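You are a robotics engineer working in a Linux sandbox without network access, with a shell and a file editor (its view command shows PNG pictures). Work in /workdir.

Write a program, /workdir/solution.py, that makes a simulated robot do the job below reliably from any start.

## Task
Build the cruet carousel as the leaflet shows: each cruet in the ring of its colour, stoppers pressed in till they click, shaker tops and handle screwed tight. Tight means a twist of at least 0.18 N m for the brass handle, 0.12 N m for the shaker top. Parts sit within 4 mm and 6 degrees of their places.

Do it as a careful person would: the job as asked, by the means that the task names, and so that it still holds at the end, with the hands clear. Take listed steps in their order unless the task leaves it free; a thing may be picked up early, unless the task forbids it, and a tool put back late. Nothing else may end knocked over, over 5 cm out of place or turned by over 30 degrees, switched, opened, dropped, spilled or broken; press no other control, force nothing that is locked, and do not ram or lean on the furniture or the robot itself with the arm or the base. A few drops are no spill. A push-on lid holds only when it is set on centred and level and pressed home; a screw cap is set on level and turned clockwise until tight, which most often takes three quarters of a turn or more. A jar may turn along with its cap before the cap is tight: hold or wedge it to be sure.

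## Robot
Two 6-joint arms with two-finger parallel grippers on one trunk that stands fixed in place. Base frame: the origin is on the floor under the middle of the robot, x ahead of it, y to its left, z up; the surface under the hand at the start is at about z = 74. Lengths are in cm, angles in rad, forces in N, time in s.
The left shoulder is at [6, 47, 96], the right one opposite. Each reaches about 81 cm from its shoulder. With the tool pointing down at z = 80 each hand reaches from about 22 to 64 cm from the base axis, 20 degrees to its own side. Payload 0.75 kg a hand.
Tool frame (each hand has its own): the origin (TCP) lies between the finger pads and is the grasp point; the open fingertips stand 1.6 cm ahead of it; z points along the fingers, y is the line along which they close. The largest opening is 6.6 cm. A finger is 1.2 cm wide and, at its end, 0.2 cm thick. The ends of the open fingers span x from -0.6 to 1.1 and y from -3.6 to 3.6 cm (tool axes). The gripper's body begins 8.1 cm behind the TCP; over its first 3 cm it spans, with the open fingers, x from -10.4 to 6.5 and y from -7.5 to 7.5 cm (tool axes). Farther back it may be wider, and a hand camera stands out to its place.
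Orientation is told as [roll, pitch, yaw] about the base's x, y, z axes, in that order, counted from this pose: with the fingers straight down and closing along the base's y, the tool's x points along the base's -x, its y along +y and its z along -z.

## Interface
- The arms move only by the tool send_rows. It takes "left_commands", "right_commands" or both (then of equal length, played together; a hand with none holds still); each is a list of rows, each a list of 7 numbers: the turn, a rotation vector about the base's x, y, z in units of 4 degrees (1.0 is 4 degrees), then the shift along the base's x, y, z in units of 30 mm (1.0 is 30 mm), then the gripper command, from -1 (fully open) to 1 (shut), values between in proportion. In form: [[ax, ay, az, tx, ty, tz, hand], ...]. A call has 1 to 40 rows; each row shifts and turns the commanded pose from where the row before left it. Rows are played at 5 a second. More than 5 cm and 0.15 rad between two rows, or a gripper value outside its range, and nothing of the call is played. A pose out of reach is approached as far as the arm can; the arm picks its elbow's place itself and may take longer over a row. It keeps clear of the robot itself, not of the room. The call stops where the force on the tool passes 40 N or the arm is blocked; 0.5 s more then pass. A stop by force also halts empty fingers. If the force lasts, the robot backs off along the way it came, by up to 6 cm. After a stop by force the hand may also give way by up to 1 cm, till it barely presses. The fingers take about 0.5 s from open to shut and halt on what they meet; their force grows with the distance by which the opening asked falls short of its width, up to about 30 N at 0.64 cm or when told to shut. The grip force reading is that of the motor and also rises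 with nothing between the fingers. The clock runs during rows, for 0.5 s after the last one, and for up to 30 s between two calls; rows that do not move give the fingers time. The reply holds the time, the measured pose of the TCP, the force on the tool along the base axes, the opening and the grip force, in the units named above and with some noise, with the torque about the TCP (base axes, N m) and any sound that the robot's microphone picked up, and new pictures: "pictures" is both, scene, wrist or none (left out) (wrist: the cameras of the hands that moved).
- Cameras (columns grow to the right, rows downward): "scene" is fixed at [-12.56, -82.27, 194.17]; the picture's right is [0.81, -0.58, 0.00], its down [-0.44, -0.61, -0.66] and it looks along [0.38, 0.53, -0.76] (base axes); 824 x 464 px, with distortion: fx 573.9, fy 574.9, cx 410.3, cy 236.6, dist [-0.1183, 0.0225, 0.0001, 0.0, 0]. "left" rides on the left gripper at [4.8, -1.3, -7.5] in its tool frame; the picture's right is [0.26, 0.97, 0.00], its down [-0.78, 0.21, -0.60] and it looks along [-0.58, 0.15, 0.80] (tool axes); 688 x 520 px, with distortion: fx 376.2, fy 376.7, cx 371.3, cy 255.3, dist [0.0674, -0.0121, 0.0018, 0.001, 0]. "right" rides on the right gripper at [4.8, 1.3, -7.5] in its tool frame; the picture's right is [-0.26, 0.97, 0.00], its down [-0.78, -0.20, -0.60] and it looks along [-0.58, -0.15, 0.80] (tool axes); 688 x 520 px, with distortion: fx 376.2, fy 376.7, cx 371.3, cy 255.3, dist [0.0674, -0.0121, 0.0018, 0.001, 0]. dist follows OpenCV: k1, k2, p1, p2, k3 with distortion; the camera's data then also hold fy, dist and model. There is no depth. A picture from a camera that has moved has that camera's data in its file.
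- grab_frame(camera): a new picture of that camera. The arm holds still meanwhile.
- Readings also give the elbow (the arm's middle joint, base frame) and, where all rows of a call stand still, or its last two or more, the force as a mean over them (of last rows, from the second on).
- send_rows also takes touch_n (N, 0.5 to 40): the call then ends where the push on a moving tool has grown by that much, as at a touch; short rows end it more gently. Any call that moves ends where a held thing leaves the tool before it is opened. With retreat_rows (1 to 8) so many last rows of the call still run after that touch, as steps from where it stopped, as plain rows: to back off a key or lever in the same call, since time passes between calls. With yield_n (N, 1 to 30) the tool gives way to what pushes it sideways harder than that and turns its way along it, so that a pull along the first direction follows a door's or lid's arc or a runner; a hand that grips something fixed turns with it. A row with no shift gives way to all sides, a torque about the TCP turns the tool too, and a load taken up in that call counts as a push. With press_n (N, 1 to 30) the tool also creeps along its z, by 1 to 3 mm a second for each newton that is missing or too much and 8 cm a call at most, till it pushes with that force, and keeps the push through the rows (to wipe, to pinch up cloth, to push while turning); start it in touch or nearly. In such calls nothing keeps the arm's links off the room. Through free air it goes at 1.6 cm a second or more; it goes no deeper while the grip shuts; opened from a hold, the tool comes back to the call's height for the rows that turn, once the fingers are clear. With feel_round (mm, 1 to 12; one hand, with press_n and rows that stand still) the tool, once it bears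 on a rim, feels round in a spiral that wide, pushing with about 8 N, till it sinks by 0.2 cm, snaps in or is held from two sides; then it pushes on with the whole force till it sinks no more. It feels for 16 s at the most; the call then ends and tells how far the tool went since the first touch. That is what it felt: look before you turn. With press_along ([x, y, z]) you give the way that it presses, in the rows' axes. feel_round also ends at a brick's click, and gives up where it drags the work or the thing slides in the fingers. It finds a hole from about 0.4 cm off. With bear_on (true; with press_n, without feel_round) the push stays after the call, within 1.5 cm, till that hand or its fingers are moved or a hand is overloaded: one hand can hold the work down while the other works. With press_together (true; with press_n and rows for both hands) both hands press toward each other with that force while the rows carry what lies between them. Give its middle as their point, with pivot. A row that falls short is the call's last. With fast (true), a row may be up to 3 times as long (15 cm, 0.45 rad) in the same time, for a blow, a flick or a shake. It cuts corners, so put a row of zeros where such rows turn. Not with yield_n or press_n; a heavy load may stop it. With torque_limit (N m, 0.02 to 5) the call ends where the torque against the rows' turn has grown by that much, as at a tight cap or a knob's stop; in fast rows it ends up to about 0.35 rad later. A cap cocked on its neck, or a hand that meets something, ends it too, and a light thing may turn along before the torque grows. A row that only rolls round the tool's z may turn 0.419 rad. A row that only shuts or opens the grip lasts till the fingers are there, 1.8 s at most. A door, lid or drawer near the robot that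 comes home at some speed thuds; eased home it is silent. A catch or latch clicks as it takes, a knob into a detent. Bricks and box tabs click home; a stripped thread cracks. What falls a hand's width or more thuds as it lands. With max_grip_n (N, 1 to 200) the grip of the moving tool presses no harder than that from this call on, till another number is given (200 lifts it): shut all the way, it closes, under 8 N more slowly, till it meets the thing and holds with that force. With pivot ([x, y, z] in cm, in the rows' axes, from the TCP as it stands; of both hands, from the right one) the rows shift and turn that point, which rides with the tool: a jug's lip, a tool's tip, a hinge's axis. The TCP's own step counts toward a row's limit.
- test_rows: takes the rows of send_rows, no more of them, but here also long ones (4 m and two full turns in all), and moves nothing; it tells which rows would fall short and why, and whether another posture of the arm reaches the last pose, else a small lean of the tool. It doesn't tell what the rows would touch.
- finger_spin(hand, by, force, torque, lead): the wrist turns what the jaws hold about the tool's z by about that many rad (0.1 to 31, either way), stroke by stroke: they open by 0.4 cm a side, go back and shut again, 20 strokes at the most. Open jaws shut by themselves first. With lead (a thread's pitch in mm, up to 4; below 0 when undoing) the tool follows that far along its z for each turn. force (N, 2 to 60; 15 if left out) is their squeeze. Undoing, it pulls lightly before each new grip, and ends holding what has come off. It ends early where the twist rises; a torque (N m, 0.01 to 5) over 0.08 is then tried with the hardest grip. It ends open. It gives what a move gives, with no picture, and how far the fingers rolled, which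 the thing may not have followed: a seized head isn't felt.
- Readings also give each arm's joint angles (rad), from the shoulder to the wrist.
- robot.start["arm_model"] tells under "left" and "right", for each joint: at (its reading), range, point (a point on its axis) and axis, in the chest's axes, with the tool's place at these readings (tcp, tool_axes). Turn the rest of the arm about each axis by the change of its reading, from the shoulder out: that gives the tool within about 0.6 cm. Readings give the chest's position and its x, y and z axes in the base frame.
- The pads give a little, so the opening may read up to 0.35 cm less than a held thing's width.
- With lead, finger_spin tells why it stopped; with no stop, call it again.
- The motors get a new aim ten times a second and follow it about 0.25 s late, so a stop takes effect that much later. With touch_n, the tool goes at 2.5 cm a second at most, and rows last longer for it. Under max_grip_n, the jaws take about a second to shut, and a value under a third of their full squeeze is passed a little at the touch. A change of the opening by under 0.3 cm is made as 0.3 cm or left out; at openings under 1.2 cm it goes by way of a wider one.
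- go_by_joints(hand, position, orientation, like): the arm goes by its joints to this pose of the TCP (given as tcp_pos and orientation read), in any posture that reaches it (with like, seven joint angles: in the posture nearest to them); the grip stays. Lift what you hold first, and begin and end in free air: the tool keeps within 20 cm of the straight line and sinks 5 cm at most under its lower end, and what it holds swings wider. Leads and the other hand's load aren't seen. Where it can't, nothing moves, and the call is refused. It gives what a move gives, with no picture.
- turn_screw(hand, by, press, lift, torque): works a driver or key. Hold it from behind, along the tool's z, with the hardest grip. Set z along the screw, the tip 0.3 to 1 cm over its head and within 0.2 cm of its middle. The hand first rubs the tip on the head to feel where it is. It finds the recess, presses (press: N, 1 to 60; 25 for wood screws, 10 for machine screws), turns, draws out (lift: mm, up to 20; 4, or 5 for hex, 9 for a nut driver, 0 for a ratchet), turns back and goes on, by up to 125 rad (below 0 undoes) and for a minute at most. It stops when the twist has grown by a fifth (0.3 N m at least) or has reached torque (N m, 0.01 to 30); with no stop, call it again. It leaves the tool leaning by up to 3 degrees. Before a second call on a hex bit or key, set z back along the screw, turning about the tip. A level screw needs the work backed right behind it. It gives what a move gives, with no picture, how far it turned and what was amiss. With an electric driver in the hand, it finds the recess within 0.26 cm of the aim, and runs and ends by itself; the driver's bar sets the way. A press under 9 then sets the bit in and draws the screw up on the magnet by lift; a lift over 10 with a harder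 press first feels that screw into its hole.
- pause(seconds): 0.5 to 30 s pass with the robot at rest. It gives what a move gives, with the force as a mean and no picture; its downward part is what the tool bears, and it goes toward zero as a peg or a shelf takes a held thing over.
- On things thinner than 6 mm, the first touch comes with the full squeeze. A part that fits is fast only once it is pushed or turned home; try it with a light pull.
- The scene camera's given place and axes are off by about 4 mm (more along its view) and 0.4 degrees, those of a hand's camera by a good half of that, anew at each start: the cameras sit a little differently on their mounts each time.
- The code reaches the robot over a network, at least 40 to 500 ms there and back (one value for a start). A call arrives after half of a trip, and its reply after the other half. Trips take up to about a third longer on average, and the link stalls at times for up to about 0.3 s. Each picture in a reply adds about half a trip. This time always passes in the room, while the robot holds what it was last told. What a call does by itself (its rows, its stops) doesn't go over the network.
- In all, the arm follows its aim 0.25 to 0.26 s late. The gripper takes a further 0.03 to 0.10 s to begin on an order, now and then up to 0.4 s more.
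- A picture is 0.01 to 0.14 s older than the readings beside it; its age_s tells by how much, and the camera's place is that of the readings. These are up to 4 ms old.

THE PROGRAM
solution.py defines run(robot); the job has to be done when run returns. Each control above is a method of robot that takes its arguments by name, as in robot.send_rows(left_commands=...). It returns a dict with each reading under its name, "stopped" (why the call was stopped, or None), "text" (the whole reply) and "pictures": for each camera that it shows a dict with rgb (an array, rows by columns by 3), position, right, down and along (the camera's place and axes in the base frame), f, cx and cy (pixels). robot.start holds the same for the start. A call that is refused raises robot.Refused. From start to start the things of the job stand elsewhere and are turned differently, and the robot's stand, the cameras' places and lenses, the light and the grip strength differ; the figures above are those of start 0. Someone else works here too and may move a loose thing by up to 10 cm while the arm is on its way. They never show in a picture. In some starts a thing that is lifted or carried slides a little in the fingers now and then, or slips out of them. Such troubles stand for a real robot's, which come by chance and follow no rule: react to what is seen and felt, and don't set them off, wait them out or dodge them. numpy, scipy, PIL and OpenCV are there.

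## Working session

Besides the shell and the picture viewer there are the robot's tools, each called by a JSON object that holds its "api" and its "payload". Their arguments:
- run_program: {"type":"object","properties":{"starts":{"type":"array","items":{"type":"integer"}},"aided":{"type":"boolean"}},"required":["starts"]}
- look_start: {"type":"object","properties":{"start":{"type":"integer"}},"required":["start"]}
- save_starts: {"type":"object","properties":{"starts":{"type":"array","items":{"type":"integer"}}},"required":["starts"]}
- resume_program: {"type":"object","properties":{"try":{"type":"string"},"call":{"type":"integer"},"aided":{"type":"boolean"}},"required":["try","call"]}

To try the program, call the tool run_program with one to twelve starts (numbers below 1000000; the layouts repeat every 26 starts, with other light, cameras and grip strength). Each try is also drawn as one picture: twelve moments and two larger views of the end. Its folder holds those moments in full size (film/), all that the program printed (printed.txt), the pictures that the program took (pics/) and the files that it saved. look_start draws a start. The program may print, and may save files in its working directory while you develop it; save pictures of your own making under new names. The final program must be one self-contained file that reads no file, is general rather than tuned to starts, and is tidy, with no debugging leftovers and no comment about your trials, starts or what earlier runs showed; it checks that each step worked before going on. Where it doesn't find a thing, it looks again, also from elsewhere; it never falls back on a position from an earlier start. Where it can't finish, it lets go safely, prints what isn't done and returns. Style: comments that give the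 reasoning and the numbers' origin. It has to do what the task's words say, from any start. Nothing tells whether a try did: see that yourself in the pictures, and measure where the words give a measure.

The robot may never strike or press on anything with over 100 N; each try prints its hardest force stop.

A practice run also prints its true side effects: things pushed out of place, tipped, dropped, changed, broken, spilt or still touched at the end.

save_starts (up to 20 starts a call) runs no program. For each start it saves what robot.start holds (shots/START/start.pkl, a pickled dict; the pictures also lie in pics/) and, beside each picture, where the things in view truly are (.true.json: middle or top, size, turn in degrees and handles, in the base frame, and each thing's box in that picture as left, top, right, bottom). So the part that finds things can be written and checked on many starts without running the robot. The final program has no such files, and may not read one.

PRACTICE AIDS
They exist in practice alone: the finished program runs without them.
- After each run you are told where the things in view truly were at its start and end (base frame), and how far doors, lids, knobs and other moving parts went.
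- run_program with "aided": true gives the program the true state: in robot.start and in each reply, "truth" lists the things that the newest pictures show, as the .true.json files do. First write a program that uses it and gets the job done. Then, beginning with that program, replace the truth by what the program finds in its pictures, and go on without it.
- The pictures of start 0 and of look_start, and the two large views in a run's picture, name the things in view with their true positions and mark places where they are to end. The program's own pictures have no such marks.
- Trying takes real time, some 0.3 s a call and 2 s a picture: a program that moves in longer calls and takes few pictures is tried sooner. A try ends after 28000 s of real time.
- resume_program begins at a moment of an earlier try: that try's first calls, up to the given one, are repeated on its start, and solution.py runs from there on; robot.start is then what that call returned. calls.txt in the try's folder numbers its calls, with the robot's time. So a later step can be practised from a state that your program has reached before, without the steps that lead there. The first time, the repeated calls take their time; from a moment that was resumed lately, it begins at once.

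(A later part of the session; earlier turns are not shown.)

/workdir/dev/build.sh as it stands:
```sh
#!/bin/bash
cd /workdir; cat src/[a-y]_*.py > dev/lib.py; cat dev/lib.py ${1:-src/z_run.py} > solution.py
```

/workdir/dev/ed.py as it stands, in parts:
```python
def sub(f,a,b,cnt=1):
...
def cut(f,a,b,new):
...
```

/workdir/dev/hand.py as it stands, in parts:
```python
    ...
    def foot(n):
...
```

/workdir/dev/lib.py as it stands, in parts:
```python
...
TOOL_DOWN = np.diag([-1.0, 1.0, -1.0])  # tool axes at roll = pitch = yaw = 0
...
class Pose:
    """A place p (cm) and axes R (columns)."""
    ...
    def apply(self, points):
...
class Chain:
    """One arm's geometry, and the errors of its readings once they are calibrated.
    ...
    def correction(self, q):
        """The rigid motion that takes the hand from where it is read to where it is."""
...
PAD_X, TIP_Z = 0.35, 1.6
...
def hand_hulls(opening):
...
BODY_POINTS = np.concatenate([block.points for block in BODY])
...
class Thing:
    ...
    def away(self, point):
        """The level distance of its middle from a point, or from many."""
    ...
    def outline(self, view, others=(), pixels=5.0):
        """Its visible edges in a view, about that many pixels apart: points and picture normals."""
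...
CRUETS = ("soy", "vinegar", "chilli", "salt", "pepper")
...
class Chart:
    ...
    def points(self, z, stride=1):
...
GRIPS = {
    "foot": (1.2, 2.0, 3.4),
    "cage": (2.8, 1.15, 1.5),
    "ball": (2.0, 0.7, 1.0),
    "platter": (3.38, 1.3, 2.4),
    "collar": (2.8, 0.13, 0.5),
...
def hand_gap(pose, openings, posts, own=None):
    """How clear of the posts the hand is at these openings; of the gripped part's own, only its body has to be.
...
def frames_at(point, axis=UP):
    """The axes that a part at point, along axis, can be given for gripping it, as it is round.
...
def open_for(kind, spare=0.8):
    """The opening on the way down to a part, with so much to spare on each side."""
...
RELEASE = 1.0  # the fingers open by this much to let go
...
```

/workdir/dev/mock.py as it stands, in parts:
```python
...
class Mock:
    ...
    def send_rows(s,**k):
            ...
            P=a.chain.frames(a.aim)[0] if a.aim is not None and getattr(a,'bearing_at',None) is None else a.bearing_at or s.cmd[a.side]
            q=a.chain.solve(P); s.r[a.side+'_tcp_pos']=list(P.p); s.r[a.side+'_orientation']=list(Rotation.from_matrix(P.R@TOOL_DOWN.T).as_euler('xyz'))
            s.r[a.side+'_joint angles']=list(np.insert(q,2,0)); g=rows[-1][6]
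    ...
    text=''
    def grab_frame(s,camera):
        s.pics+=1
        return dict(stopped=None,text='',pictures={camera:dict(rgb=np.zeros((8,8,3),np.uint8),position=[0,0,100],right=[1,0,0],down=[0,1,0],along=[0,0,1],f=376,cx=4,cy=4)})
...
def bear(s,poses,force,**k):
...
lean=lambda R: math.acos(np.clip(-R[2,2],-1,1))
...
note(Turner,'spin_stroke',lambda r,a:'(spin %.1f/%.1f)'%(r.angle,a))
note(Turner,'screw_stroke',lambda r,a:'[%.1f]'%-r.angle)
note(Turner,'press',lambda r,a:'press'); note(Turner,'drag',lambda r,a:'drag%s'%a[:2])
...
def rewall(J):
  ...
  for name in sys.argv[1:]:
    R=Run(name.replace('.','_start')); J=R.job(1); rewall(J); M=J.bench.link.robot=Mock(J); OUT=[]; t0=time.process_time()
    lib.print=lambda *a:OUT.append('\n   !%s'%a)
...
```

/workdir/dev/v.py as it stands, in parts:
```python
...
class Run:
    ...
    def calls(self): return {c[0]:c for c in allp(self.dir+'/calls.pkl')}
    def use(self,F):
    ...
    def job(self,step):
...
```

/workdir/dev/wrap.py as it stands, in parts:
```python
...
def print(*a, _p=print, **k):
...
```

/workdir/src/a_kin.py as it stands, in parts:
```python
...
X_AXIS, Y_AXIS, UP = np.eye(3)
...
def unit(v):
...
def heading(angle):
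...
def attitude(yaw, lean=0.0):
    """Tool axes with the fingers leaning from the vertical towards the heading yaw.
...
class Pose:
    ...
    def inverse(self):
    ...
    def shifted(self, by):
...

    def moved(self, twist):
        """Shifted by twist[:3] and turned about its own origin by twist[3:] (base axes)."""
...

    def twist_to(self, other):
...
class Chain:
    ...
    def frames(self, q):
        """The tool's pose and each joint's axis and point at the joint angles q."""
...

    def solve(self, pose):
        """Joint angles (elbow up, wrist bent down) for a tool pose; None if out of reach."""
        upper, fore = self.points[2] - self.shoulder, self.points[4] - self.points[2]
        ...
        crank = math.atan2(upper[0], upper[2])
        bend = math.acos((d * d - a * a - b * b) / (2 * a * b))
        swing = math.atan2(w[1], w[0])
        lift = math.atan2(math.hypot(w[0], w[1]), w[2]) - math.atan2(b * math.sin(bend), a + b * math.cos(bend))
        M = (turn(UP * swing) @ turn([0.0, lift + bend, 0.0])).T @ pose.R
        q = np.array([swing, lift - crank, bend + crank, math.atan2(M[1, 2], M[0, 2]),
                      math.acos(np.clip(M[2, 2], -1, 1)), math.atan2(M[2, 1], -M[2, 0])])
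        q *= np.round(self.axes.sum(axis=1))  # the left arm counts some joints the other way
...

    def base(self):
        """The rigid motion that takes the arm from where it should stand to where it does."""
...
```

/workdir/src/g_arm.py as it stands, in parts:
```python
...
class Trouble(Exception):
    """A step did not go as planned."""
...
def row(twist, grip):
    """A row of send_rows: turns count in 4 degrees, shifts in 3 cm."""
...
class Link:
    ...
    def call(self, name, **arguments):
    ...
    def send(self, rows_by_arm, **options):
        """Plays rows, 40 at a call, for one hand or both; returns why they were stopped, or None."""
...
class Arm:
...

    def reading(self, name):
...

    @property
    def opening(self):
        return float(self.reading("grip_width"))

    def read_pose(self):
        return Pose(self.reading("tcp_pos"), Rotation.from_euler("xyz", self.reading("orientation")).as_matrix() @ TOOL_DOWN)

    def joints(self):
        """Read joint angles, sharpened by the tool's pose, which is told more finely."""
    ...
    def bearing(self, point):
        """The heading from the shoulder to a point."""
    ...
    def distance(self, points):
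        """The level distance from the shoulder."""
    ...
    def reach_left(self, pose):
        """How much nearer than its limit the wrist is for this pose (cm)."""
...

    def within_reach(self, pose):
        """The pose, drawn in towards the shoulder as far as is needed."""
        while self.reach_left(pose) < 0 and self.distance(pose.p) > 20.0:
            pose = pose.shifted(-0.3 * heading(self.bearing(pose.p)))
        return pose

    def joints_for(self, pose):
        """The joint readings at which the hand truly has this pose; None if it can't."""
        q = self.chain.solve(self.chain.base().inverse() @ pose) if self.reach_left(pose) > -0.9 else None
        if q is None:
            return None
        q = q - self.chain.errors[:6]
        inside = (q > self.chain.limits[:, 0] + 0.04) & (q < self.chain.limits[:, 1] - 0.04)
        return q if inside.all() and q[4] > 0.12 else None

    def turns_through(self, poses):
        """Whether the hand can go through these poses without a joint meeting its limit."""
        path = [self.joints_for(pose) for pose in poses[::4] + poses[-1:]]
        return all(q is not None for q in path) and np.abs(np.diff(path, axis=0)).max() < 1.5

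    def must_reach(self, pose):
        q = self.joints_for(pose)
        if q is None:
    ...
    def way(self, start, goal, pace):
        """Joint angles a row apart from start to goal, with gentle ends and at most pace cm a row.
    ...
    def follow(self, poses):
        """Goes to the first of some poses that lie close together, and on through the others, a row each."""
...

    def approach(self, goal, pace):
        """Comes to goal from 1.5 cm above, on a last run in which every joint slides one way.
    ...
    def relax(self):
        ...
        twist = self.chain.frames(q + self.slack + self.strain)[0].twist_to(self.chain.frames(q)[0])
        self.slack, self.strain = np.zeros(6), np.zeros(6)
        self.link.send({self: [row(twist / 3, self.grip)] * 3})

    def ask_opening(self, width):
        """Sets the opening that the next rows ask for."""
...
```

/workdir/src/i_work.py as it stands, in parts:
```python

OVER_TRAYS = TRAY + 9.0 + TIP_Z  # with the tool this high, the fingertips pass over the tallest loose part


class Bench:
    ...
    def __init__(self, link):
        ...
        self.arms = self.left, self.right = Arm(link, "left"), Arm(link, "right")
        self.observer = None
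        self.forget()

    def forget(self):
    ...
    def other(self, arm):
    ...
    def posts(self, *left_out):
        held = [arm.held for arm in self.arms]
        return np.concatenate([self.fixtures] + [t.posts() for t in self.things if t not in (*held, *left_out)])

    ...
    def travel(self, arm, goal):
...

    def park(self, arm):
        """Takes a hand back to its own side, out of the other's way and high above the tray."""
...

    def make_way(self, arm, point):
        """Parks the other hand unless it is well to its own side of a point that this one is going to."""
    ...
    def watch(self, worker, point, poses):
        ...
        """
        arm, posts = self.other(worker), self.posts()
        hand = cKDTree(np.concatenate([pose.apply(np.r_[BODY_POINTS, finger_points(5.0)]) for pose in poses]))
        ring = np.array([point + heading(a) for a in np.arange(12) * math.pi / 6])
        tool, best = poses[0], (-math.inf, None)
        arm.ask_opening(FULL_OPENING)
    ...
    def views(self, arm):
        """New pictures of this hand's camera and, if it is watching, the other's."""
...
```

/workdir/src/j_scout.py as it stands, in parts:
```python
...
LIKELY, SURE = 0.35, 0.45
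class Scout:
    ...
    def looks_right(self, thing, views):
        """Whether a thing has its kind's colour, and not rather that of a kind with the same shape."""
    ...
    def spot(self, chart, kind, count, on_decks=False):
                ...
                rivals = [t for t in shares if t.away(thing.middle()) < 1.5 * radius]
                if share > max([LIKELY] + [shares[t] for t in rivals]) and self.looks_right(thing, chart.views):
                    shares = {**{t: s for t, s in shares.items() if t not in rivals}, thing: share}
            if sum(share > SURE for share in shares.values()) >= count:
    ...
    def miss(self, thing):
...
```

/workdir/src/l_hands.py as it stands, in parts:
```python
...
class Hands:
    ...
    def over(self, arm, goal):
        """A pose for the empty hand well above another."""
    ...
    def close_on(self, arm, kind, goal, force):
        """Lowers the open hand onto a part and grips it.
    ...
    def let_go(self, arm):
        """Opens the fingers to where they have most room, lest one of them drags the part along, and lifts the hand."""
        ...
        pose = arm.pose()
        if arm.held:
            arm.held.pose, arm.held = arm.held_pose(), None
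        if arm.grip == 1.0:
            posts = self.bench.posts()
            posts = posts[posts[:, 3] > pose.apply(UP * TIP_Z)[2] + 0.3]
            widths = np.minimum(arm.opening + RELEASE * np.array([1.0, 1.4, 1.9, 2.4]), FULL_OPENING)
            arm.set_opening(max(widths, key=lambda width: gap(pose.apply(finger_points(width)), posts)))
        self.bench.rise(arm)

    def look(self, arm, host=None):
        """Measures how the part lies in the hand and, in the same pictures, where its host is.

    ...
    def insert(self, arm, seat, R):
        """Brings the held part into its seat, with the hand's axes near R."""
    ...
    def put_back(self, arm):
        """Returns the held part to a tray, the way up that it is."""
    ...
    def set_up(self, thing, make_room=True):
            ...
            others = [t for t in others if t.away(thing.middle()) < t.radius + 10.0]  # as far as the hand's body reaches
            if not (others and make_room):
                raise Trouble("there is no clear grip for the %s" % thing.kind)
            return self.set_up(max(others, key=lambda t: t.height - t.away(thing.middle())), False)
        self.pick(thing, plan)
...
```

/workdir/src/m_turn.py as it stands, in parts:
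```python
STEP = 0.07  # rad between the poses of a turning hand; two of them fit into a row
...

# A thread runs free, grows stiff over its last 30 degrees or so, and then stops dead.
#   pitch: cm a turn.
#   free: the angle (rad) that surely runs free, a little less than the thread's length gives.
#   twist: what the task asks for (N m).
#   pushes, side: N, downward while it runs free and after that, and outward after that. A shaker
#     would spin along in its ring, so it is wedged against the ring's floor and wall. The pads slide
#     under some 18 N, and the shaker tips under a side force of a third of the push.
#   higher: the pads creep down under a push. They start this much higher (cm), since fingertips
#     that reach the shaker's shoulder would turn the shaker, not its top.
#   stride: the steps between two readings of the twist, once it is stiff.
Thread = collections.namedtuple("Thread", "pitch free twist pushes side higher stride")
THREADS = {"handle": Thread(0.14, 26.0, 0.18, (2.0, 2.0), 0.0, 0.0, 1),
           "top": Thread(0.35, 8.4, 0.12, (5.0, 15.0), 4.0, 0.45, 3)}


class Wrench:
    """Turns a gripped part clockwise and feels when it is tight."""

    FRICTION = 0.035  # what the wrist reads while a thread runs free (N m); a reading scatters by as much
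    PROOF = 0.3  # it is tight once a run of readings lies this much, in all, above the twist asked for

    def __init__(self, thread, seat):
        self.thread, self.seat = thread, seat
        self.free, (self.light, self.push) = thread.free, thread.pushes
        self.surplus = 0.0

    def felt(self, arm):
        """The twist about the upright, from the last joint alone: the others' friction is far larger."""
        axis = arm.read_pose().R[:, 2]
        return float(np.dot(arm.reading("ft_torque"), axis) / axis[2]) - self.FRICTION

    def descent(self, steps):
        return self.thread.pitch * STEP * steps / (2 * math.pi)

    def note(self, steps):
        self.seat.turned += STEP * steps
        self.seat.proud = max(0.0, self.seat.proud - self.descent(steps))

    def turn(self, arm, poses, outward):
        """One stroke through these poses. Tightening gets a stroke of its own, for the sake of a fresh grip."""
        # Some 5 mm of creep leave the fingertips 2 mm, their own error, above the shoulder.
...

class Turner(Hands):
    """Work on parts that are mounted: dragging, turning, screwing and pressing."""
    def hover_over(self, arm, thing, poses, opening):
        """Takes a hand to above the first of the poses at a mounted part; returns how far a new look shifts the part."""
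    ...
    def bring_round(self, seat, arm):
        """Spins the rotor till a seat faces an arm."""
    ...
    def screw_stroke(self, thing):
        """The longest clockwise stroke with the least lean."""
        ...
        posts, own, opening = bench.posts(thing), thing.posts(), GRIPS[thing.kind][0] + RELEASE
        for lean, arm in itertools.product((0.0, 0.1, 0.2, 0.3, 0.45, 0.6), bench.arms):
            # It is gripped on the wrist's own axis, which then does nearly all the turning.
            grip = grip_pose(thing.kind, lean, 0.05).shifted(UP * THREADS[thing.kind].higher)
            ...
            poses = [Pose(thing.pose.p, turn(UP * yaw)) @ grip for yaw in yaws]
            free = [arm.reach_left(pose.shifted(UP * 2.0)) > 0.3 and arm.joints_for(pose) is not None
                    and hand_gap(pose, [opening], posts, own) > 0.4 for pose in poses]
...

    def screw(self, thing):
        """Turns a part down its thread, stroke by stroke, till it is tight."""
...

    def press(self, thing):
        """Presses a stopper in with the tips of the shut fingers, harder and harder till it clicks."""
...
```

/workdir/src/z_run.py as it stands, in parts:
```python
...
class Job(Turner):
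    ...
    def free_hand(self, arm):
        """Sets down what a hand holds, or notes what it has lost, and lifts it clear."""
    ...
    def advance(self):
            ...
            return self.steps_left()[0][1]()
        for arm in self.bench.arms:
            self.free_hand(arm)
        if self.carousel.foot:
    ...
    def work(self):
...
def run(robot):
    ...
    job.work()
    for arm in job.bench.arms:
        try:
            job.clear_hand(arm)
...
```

```bash
cd /workdir/dev; cat > /tmp/a.py <<'E'
from v import *
import re
np.set_printoptions(precision=2,suppress=True,linewidth=200)
for d in sorted(glob.glob('/workdir/runs/02[89]_*')):
    R=Run(os.path.basename(d)); C=R.calls(); R.use(R.fits[-1]); L=open(d+'/log.txt').read().splitlines(); st=None
    def pose(n,side):
        r=C[n][3]; q=np.array(r[side+'_joint angles'])[Chain.JOINTS]
        return R.C[side].correction(q)@Pose(r[side+'_tcp_pos'],Rotation.from_euler('xyz',r[side+'_orientation']).as_matrix()@TOOL_DOWN)
    out=[]
    for l in L:
        m=re.search(r'<spin_stroke stroke\(\S+ (\w) (\w+) (\S+) .*/(\S+)\)',l)
        if m: st=m.groups()
        if '.shut' in l and st:
            n=int(l.split()[0]); side={'l':'left','r':'right'}[st[0]]
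            if st[1] in CRUETS and float(l.split()[4])>3 and abs(float(st[2]))>.25:
                k=n+1
                while len(C[k][2].get(side+'_commands',[]))==40: k+=1
                a,b=pose(n,side),pose(k,side); F=[f for f in R.fits if max(v[0] for v in f['views'])<=n][-1]
                c=[p for kk,p,_,_ in F['things'] if kk=='foot'][0]; pa,pb=a.apply([PAD_X,0,0]),b.apply([PAD_X,0,0])
                out.append('%d %s%s %s/%s dz%.1f dr%.1f'%(n,st[0],st[1][:3],st[2],st[3],10*(pb[2]-pa[2]),10*(np.hypot(*(pb-c)[:2])-np.hypot(*(pa-c)[:2]))))
            st=None
    print(d[14:],' | '.join(out))
E
PYTHONPATH=.:$PYTHONPATH python /tmp/a.py
```

```text
028_start10 
028_start13 517 rsal 2.28/0.00 dz0.4 dr-0.4 | 652 lpep 2.69/0.00 dz1.2 dr-0.7 | 776 rpep 2.89/0.00 dz1.4 dr-1.2
028_start14 601 rsal 2.45/0.00 dz1.0 dr-2.0 | 739 rvin 2.59/0.00 dz0.6 dr-1.2
028_start15 579 rsal 2.21/0.00 dz0.7 dr0.9 | 719 rvin 2.63/0.00 dz0.5 dr1.2 | 868 rpep 2.84/0.00 dz1.8 dr-2.3
028_start16 577 rsoy -2.41/0.00 dz1.0 dr-1.1 | 1024 rchi -2.52/0.00 dz1.4 dr-0.8
028_start17 570 lsal -2.80/0.00 dz0.6 dr-0.7 | 829 rchi -2.60/0.00 dz0.8 dr-1.0
028_start21 524 rsal 2.42/0.00 dz1.0 dr0.6 | 634 lpep 2.62/0.00 dz4.6 dr-0.2 | 779 lsal 3.01/0.00 dz1.2 dr-0.3
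028_start22 527 rsal 2.51/0.00 dz0.7 dr0.8 | 641 lpep 2.57/0.00 dz0.8 dr-0.7 | 796 lsoy -3.14/0.00 dz1.6 dr1.7
028_start23 611 rsoy -2.93/0.00 dz0.9 dr-2.9 | 762 rsoy 2.41/0.00 dz0.7 dr2.6
028_start25 581 rsoy -2.89/0.00 dz1.2 dr1.5 | 805 rchi -2.67/0.00 dz1.1 dr-1.3
029_start29 484 rsal 1.97/0.15 dz0.8 dr1.0 | 541 lpep 2.77/0.30 dz5.8 dr-0.9 | 577 lsoy -2.39/0.00 dz5.7 dr0.1
029_start30 583 rsoy -2.93/0.00 dz0.8 dr-0.9 | 709 rsoy 2.48/0.00 dz1.0 dr0.0
029_start31 660 rsoy -3.14/0.00 dz4.9 dr-1.6 | 872 rchi -2.72/0.00 dz2.0 dr1.0
029_start35 700 rchi 3.00/0.30 dz0.7 dr4.3 | 821 rchi -2.29/0.00 dz1.3 dr-0.2
029_start36 558 rsal 2.35/0.00 dz1.2 dr-1.9 | 700 lpep 2.74/0.00 dz10.1 dr0.9 | 797 lsal 1.89/0.00 dz1.6 dr-1.2
029_start37 512 lsal -1.61/0.00 dz0.4 dr0.3 | 566 lpep -2.34/0.00 dz0.2 dr0.4 | 672 lpep 2.25/0.00 dz4.8 dr-1.6 | 718 lsal 1.42/0.00 dz1.3 dr-0.5
029_start44 498 lpep 2.51/0.00 dz0.1 dr-0.9 | 635 lpep 2.53/0.00 dz1.6 dr-2.0 | 756 lpep 2.80/0.00 dz0.4 dr-0.8
029_start45 650 rchi 2.79/0.30 dz0.9 dr2.9 | 777 rchi -2.21/0.00 dz1.1 dr-1.5
029_start46 
029_start52 
```

```bash
cd /workdir; cp -r src dev/src_old5; grep -n "follow(" src/*; grep -n "def outline" -A22 src/d_shape.py; cat dev/ed.py; sed -n '/^class View/,$p' src/b_view.py | sed -n 1,60p
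```

```text
src/c_calib.py:92:    def follow(step):
src/f_find.py:32:        follow(step)
src/g_arm.py:198:    def follow(self, poses):
src/m_turn.py:155:            stroke.arm.follow(stroke.poses())
186:    def outline(self, view, others=(), pixels=5.0):
187-        """Its visible edges in a view, about that many pixels apart: points and picture normals."""
188-        eye = self.pose.local(view.pose.p)
189-        if not view.may_show(self.middle(), self.size):
190-            return np.zeros((0, 3)), np.zeros((0, 2))
191-        spacing = pixels * max(np.linalg.norm(eye), 6.0) / view.focal[0]
192-        parts = [shape.edges(eye - offset, spacing) for shape, offset in self.pieces]
193-        points = self.pose.apply(np.concatenate([p + offset for (p, _), (_, offset) in zip(parts, self.pieces)]))
194-        tangents = np.concatenate([t for _, t in parts]) @ self.pose.R.T
195-        keep = self.visible(points, view, others)
196-        points, tangents = points[keep], tangents[keep]
197-        along = unit(view.project(points + 0.01 * tangents) - view.project(points))
198-        return points, along[:, ::-1] * [1.0, -1.0]
199-
200-
201-def edge_strength(view, pixels, normals, reach):
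202-    """Colour contrast across each edge, at offsets of half a pixel out to reach on both sides."""
203-    steps = np.arange(-2 * reach - 2, 2 * reach + 3) * 0.5
204-    line = pixels[:, None] + steps[None, :, None] * normals[:, None]
205-    aside = normals[:, None, ::-1] * [1.5, -1.5]
206-    colours = view.sample(np.stack([line - aside, line, line + aside])).mean(axis=0)
207-    # Dividing by the brightness's root keeps edges in the shade comparable with those in the light.
208-    change = colours[:, 4:] - colours[:, :-4]
def sub(f,a,b,cnt=1):
    f='/workdir/src/'+f if '/' not in f else f
    s=open(f).read(); assert s.count(a)>=1,(f,a); assert cnt!=1 or s.count(a)==1,(f,a,s.count(a)); open(f,'w').write(s.replace(a,b))
def cut(f,a,b,new):
    f='/workdir/src/'+f if '/' not in f else f
    s=open(f).read(); assert s.count(a)==1,(f,a,s.count(a)); i=s.index(a); j=s.index(b,i) if b else len(s); open(f,'w').write(s[:i]+new+s[j:])
class View:
    """A picture with its camera; the camera's pose follows the arm's calibration."""

    def __init__(self, picture, chain, q, tool, opening):
        self.rgb = np.ascontiguousarray(picture["rgb"][:, :, :3])
        axes = np.array([picture["right"], picture["down"], picture["along"]], float).T
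        self.read = Pose(picture["position"], Rotation.from_matrix(axes).as_matrix())
        self.focal = np.array([picture["f"], picture.get("fy", picture["f"])], float)
        self.centre = np.array([picture["cx"], picture["cy"]], float)
        self.dist = np.array(picture.get("dist", np.zeros(5)), float)
        self.chain, self.q, self.read_tool, self.opening = chain, q, tool, opening
        self.size = np.array(self.rgb.shape[1::-1])
        self.smooth = cv2.GaussianBlur(self.rgb, (0, 0), 0.8)  # against the grain
        self.other_hands = []  # (pose, hulls) of a hand that works in this view
        self._clear = None
        self.update()

    def update(self):
        fix = self.chain.correction(self.q)
        self.tool = fix @ self.read_tool
        self.pose = fix @ self.read @ Pose(self.chain.errors[6:9], turn(self.chain.errors[9:12]))

    def shift(self, by):
        self.tool, self.pose = self.tool.shifted(by), self.pose.shifted(by)

    def by_errors(self):
        """How the camera's pose (shift, turn) changes with each of the arm's errors."""
        joints = self.chain.jacobian(self.q + self.chain.errors[:6], self.pose.p)
        base = np.block([[np.eye(3), -skew(self.pose.p - self.chain.shoulder)], [np.zeros((3, 3)), np.eye(3)]])
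        return np.c_[joints, np.kron(np.eye(2), self.pose.R), base[:, :5]]

    def project(self, points):
        """Pixels of base-frame points; those behind or far beside the camera land off the picture."""
        c = self.pose.local(points)
        depth = np.maximum(c[..., 2], 1e-3)
        x, y = np.clip(c[..., 0] / depth, -1.6, 1.6), np.clip(c[..., 1] / depth, -1.6, 1.6)
        k1, k2, p1, p2 = self.dist[:4]
        r2 = x * x + y * y
        gain = 1 + r2 * (k1 + k2 * r2)
        u = x * gain + 2 * p1 * x * y + p2 * (r2 + 2 * x * x)
        v = y * gain + p1 * (r2 + 2 * y * y) + 2 * p2 * x * y
        return np.stack([u, v], -1) * self.focal + self.centre

    def by_point(self, points):
        """Change of the pixels with the points (n x 2 x 3); the slight distortion is left out."""
        c = self.pose.local(points)
        J = np.zeros((len(c), 2, 3))
        J[:, 0, 0] = J[:, 1, 1] = 1 / c[:, 2]
        J[:, :, 2] = -c[:, :2] / c[:, 2:] ** 2
        return (J * self.focal[:, None]) @ self.pose.R.T

    def rays(self, pixels):
        K = np.array([[self.focal[0], 0, self.centre[0]], [0, self.focal[1], self.centre[1]], [0, 0, 1]])
        flat = cv2.undistortPoints(np.asarray(pixels, float).reshape(-1, 1, 2), K, self.dist).reshape(-1, 2)
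        return unit(np.c_[flat, np.ones(len(flat))]) @ self.pose.R.T

    def on_level(self, pixels, z):
        d = self.rays(pixels)
        return self.pose.p + d * ((z - self.pose.p[2]) / np.minimum(d[:, 2], -1e-3))[:, None]
```

```bash
cd /workdir/dev; cat > /tmp/e.py <<'E'
from ed import *
sub('a_kin.py','''    def solve(self, pose):
        """Joint angles (elbow up, wrist bent down) for a tool pose; None if out of reach."""''','''    def solve(self, pose, bend):
        """Joint angles for a tool pose, with the elbow up and the wrist bent down (1) or up (-1); None if out of reach."""''')
sub('a_kin.py','''        bend = math.acos((d * d - a * a - b * b) / (2 * a * b))''','''        elbow = math.acos((d * d - a * a - b * b) / (2 * a * b))''')
sub('a_kin.py','''math.atan2(b * math.sin(bend), a + b * math.cos(bend))
        M = (turn(UP * swing) @ turn([0.0, lift + bend, 0.0])).T @ pose.R
        q = np.array([swing, lift - crank, bend + crank, math.atan2(M[1, 2], M[0, 2]),
                      math.acos(np.clip(M[2, 2], -1, 1)), math.atan2(M[2, 1], -M[2, 0])])''','''math.atan2(b * math.sin(elbow), a + b * math.cos(elbow))
        M = (turn(UP * swing) @ turn([0.0, lift + elbow, 0.0])).T @ pose.R
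        q = np.array([swing, lift - crank, elbow + crank, math.atan2(bend * M[1, 2], bend * M[0, 2]),
                      bend * math.acos(np.clip(M[2, 2], -1, 1)), math.atan2(bend * M[2, 1], -bend * M[2, 0])])''')
sub('g_arm.py','''    def read_pose(self):''','''    @property
    def bend(self):
        """1 while the wrist is bent down, as for all work from above; -1 while it is bent up."""
        return math.copysign(1.0, self.reading("joint angles")[Chain.JOINTS[4]])

    def read_pose(self):''')
cut('g_arm.py','    def within_reach','    def turns_through','''    def within_reach(self, pose):
        """The pose, leant outward as far as is needed, which keeps the fingertips in place; after that, drawn in."""
        while self.reach_left(pose) < 0 and self.distance(pose.p) > 20.0:
            out = heading(self.bearing(pose.p))
            pose = pose.moved(np.r_[0, 0, 0, 0.015 * np.cross(out, UP)]) if pose.R[:, 2] @ out < 0.5 else pose.shifted(-0.3 * out)
        return pose

    def joints_for(self, pose, bend=None):
        """The joint readings at which the hand truly has this pose, with the wrist bent as now or as given; None if it can't."""
        bend = bend or self.bend
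        q = self.chain.solve(self.chain.base().inverse() @ pose, bend) if self.reach_left(pose) > -0.9 else None
        if q is None:
            return None
        q = q - self.chain.errors[:6]
        inside = (q > self.chain.limits[:, 0] + 0.04) & (q < self.chain.limits[:, 1] - 0.04)
        return q if inside.all() and bend * q[4] > 0.12 else None

''')
sub('g_arm.py','''    def must_reach(self, pose):
        q = self.joints_for(pose)''','''    def must_reach(self, pose, bend=None):
        q = self.joints_for(pose, bend)''')
cut('g_arm.py','    def follow','    def move','')
sub('g_arm.py','''    def approach(self, goal, pace):''','''    def bend_over(self, goal):
        """Goes to a pose with the wrist bent the other way. Rows can't steer it through its dead point, so it goes by joints."""
        bend = -self.bend
        q = self.must_reach(goal, bend)
        pose = self.chain.frames(q)[0]
        angles = Rotation.from_matrix(pose.R @ TOOL_DOWN).as_euler("xyz")
        answer = self.link.call("go_by_joints", hand=self.side, position=pose.p.tolist(), orientation=angles.tolist(),
                                like=np.insert(q, 2, 0.0).tolist())
        self.slack, self.strain = np.zeros(6), np.zeros(6)
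        if answer["stopped"] or self.bend != bend:
            raise Trouble(answer["stopped"] or "the %s wrist did not bend over" % self.side)

    def approach(self, goal, pace):''')
sub('g_arm.py','''        self.slack, self.strain = np.zeros(6), np.zeros(6)
        self.link.send({self: [row(twist / 3, self.grip)] * 3})''','''        twist[3:5] = 0.0  # a miss in tilt is mostly the command's own drift, which this would double
        self.slack, self.strain = np.zeros(6), np.zeros(6)
        self.link.send({self: [row(twist / 3, self.grip)] * 3})''')
# bench
sub('i_work.py','''tallest loose part
''','''tallest loose part
LEVEL = 1.43  # the lean of a hand that lies level: its camera then clears a tray, and its housing the other hand
''')
sub('i_work.py','''        self.observer = None
        self.forget()''','''        self.observer = None  # the arm whose camera watches the other's work
        self.holder = None  # the arm that holds a shaker for the other
        self.forget()''')
sub('i_work.py','''        return np.concatenate([self.fixtures] + [t.posts() for t in self.things if t not in (*held, *left_out)])''',
'''        posts = [self.fixtures] + [t.posts() for t in self.things if t not in (*held, *left_out)]
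        if self.holder:
            x, y, z = self.holder.pose().apply(BODY_POINTS).T
            posts.append(np.c_[x, y, np.ones(len(x)), z + 0.5])
        return np.concatenate(posts)''')
cut('i_work.py','    def park','    def make_way','''    def park(self, arm, bend=1.0):
        """Takes a hand back to its own side, out of the other's way and high above the tray, and bends its wrist as given."""
        rests = {1.0: Pose([33.0, 40.0 * arm.sign, 97.0], attitude(0.0)),
                 -1.0: Pose([52.0, 38.0 * arm.sign, 99.0], attitude(-0.2 * arm.sign, LEVEL))}
        if np.linalg.norm(arm.pose().p - rests[arm.bend].p) > 3.0:
            self.travel(arm, rests[arm.bend])
        if arm.bend != bend:
            arm.bend_over(rests[bend])

''')
sub('i_work.py','''        arm, posts = self.other(worker), self.posts()
        hand =''','''        arm, posts = self.other(worker), self.posts()
        if arm is self.holder:
            return
        hand =''')
sub('i_work.py','''        if arm.held:
            arm.held.pose = views[0].tool @ arm.hold''','''        if self.holder:
            views[0].other_hands.append((self.holder.pose(), hand_hulls(self.holder.opening)))
        if arm.held:
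            arm.held.pose = views[0].tool @ arm.hold''')
# scout
sub('j_scout.py','''                if share > max([LIKELY] + [shares[t] for t in rivals]) and self.looks_right(thing, chart.views):
                    shares =''','''                # A scrap of edge proves nothing: a single view of the smallest part has some 25 points.
                if (share > max([LIKELY] + [shares[t] for t in rivals]) and self.looks_right(thing, chart.views)
                        and sum(len(thing.outline(view, bench.things)[0]) for view in chart.views) > 20):
                    shares =''')
sub('l_hands.py','''            if not (others and make_room):
''','''            if not (others and make_room):
                self.scout.miss(thing)  # it may have been mistaken, so it is searched for anew
''')
# turning
cut('m_turn.py','# A thread runs free','class Turner','''# A thread runs free, grows stiff over its last 30 degrees or so, and then stops dead.
#   pitch: cm a turn.
#   free: the angle (rad) that surely runs free, a little less than the thread's length gives.
#   twist: what the task asks for (N m).
#   push: N, downward. It keeps a shaker from spinning along in its ring while the thread runs free.
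#   higher: the pads creep down under that push, so they start this much higher (cm).
#   stride: the steps between two readings of the twist, until it grows stiff.
Thread = collections.namedtuple("Thread", "pitch free twist push higher stride")
THREADS = {"handle": Thread(0.14, 26.0, 0.18, 2.0, 0.0, 6),
           "top": Thread(0.35, 8.4, 0.12, 5.0, 0.45, 3)}


class Wrench:
    """Turns a gripped part clockwise and feels when it is tight."""

    FRICTION = 0.035  # what the wrist reads while a thread runs free (N m); a reading scatters by as much
    PROOF = 0.3  # it is tight once a run of readings lies this much, in all, above the twist asked for

    def __init__(self, thread, seat):
        self.thread, self.seat = thread, seat
        self.free, self.surplus = thread.free, 0.0

    def runs_free(self):
        return self.seat.turned < self.free

    def felt(self, arm):
        """The twist about the upright, from the last joint alone: the others' friction is far larger."""
        axis = arm.read_pose().R[:, 2]
        return float(np.dot(arm.reading("ft_torque"), axis) / axis[2]) - self.FRICTION

    def descent(self, steps):
        return self.thread.pitch * STEP * steps / (2 * math.pi)

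    def note(self, steps):
        self.seat.turned += STEP * steps
        self.seat.proud = max(0.0, self.seat.proud - self.descent(steps))

    def turn(self, arm, poses):
        """One stroke through these poses. Tightening gets a stroke of its own, for the sake of a fresh grip."""
        height = arm.pose().p[2]
        poses = [Pose([*pose.p[:2], height - self.descent(k)], pose.R) for k, pose in enumerate(poses)]
        if self.runs_free():
            self.run_down(arm, poses)
        else:
            self.tighten(arm, poses)

    def run_down(self, arm, poses):
        steps = min(len(poses) - 1, math.ceil((self.free - self.seat.turned) / STEP))
        if arm.bear(poses[steps % 2:steps + 1:2], -UP * self.thread.push, torque_limit=0.4):
            steps = int(np.argmin([np.linalg.norm(pose.R - arm.pose().R) for pose in poses]))
            self.free = 0.0  # the rest has to go by feel
        self.note(steps)

    def tighten(self, arm, poses):
        """Turns on by feel, till the part is tight, the poses are used up or the grip has given way."""
        done, steps = 0, 1
        # Fingers that lose their hold on the knurl's flats close a little.
        while steps and self.seat.loose and arm.opening > arm.width - 0.15:
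            if arm.bear(poses[done + steps:done:-2][::-1], -UP * self.thread.push):
                return
            self.note(steps)
            twist = self.felt(arm)
            if done:  # the first step only takes up the play
                self.surplus = max(0.0, self.surplus + twist - self.thread.twist)
            self.seat.loose = self.surplus < self.PROOF
            done += steps
            steps = min(1 if twist > 0.06 or self.surplus else self.thread.stride, len(poses) - 1 - done)


''')
sub('m_turn.py','''            stroke.arm.follow(stroke.poses())
''','''            # The hand strays by up to a centimetre on the way round; a push keeps a cruet down in its ring.
            stroke.arm.bear(stroke.poses(), -UP * (6.0 if stroke.thing.kind in CRUETS else 0.0))
''')
sub('m_turn.py','''        for lean, arm in itertools.product((0.0, 0.1, 0.2, 0.3, 0.45, 0.6), bench.arms):
            # It is''','''        for lean, arm in itertools.product((0.0, 0.1, 0.2, 0.3, 0.45, 0.6), [a for a in bench.arms if a is not bench.holder]):
            # It is''')
sub('m_turn.py','''            free = [arm.reach_left(pose.shifted(UP * 2.0)) > 0.3 and''','''            # Over a long turn the wrist drifts by a centimetre, and the elbow must not come straight.
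            free = [arm.reach_left(pose.shifted(UP * 2.0)) > 0.9 and''')
cut('m_turn.py','    def screw(self, thing):','    def press','''    def side_hold(self, top):
        """The best way for a level hand to hold the shaker under a top, with the other in reach of that: (merit, arm, pose)."""
        bench, shaker, best = self.bench, self.carousel.seats[top].host, (-math.inf, None, None)
        # The fingers lie midway between the ring and the top, their tips 1.1 cm past the shaker's axis.
        R = attitude(0.0, LEVEL)
        grip = Pose(UP * 2.7 - R @ [PAD_X, 0.0, TIP_Z - 1.1], R)
        posts, opening = bench.posts(shaker, top), open_for(shaker.kind, 1.0)
        for arm, frame in itertools.product(bench.arms, frames_at(shaker.pose.p)):
            pose = frame @ grip
            q = arm.joints_for(pose, -1.0)
            if q is not None:
                clear = min(hand_gap(pose.shifted(UP * up), [opening], posts) for up in (0.0, 3.0))
                # Along a radius, the rotor gives way to whichever finger touches first.
                inward = pose.R[:, 2] @ unit((self.carousel.foot.pose.p - shaker.pose.p) * [1, 1, 0])
                far = max(0.0, bench.other(arm).distance(shaker.pose.p) - 57.0)
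                merit = inward + 5.0 * min(clear - 0.4, 0.0) - 0.1 * abs(q[3]) - 0.05 * far
                best = max(best, (merit, arm, pose), key=lambda b: b[0])
        return best

    def hold_shaker(self, top):
        """A shaker would spin in its ring before its top is tight, so one hand holds it from the side."""
        bench, seat = self.bench, self.carousel.seats[top]
        if self.side_hold(top)[0] < 0.3:
            self.bring_round(seat, max(bench.arms, key=lambda a: a.distance(self.carousel.foot.pose.p)))
        merit, arm, pose = self.side_hold(top)
        if merit < -1.0:
            raise Trouble("there is no room to hold the %s shaker" % seat.host.kind)
        bench.park(bench.other(arm))
        arm.ask_opening(open_for(seat.host.kind, 1.0))
        bench.park(arm, -1.0)
        bench.observer = None
        bench.travel(arm, self.over(arm, pose))
        self.close_on(arm, seat.host.kind, pose, 200)
        bench.holder = arm

    def withdraw(self, arm):
        """Takes the level hand away. The other, which works over it, has to leave first."""
        self.bench.park(self.bench.other(arm))
        self.bench.holder = None
        self.let_go(arm)
        self.bench.park(arm)

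    def screw(self, thing):
        """Turns a part down its thread, stroke by stroke, till it is tight."""
        bench, seat = self.bench, self.carousel.seats[thing]
        wrench = Wrench(THREADS[thing.kind], seat)
        limit, strokes = seat.turned + 2.0 * wrench.free, 0
        if thing.kind == "top" and wrench.runs_free() and self.screw_stroke(thing).merit < 2.0:
            self.bring_round(seat, min(bench.arms, key=lambda a: a.distance(self.carousel.foot.pose.p)))
        while seat.loose:
            strokes += 1
            if seat.turned > limit or strokes > 25:
                raise Trouble("the %s does not get tight" % thing.kind)
            if thing.kind == "top" and not (wrench.runs_free() or bench.holder):
                self.hold_shaker(thing)
            stroke = self.screw_stroke(thing)
            if stroke.arm is None:
                raise Trouble("there is no room to turn the %s" % thing.kind)
            poses = stroke.poses()
            shift = self.hover_over(stroke.arm, thing, poses, GRIPS[thing.kind][0] + RELEASE)
            poses = [pose.shifted(shift) for pose in poses]
            self.close_on(stroke.arm, thing.kind, poses[0], 200)
            wrench.turn(stroke.arm, poses)
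            self.let_go(stroke.arm)
        seat.proud = 0.0
        if bench.holder:
            self.withdraw(bench.holder)

''')
sub('z_run.py','''        if arm.held:
            self.put_back(arm)
        else:
            self.let_go(arm)
''','''        if arm.held:
            self.put_back(arm)
        elif arm.bend < 0:
            self.withdraw(arm)
        else:
            self.let_go(arm)

    def upper_first(self):
        """The arms in the order in which they can leave the work."""
        return sorted(self.bench.arms, key=lambda arm: -arm.bend)
''')
sub('z_run.py','''        for arm in self.bench.arms:
            self.free_hand(arm)''','''        for arm in self.upper_first():
            self.free_hand(arm)''')
sub('z_run.py','''    for arm in job.bench.arms:
        try:''','''    for arm in job.upper_first():
        try:''')
# mock
sub('/workdir/dev/mock.py','q=a.chain.solve(P);','q=a.chain.solve(P,a.bend);')
sub('/workdir/dev/mock.py',"""    text=''
    def grab_frame""","""    def go_by_joints(s,hand,position,orientation,like):
        a=[a for a in s.J.bench.arms if a.side==hand][0]; s.calls+=1; a.aim=np.array(like)[Chain.JOINTS]
        s.r[hand+'_tcp_pos'],s.r[hand+'_orientation'],s.r[hand+'_joint angles']=position,orientation,like; s.cmd[hand]=a.read_pose()
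        assert np.linalg.norm(a.chain.frames(a.aim)[0].twist_to(a.read_pose()))<1e-3
        return dict(stopped=None,text='')
    text=''
    def grab_frame""")
sub('/workdir/dev/mock.py',"note(Turner,'screw_stroke',lambda r,a:'[%.1f]'%-r.angle)","""note(Turner,'screw_stroke',lambda r,a:'[%s%.1f/%.1f]'%(r.arm and r.arm.side[0].upper(),-r.angle,lean(r.start.R) if r.arm else 9))
note(Turner,'side_hold',lambda r,t:'{%.2f %s}'%(r[0],r[1] and '%s %s yaw%.0f q%s'%(r[1].side[0].upper(),t.pose.p[:2].round(),math.degrees(math.atan2(r[2].R[1,2],r[2].R[0,2])),r[1].joints_for(r[2],-1.0).round(1))))""")
sub('/workdir/dev/mock.py',"J=R.job(1); rewall(J);","J=R.job(1); J.bench.holder=None; rewall(J);")
E
PYTHONPATH=.:$PYTHONPATH python /tmp/e.py; cat dev.sh build.sh; ls ../runs | sed 's/_start/./' | tr '\n' ' ' | tail -c 900; nproc
```

```text
#!/bin/bash
# dev.sh "{'minutes':60, 'stop':'mount a lid', START:'mode'}": builds solution.py with the development wrapper
cd /workdir; cat src/[a-z]_*.py > dev/lib.py; cat dev/lib.py dev/wrap.py > solution.py; echo "${1:-dict()}" > dev/cfg; python -m py_compile solution.py
#!/bin/bash
cd /workdir; cat src/[a-y]_*.py > dev/lib.py; cat dev/lib.py ${1:-src/z_run.py} > solution.py
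002.1 004.0 005.0 005.3 005.9 006.0 007.0 008.0 008.9 009.0 009.1 009.10 009.18 009.19 009.20 009.24 009.3 009.4 009.9 010.1 011.1 012.1 013.1 014.1 015.1 016.1 017.1 018.1 019.1 020.1 020.24 021.1 022.1 023.1 024.1 025.0 025.1 025.19 025.24 025.3 025.9 026.0 026.1 026.10 026.18 026.19 026.20 026.24 026.4 026.5 026.9 027.11 027.12 027.19 027.2 027.20 027.3 027.6 027.7 027.8 027.9 028.10 028.13 028.14 028.15 028.16 028.17 028.21 028.22 028.23 028.25 029.29 029.30 029.31 029.35 029.36 029.37 029.44 029.45 029.46 029.52 2
```

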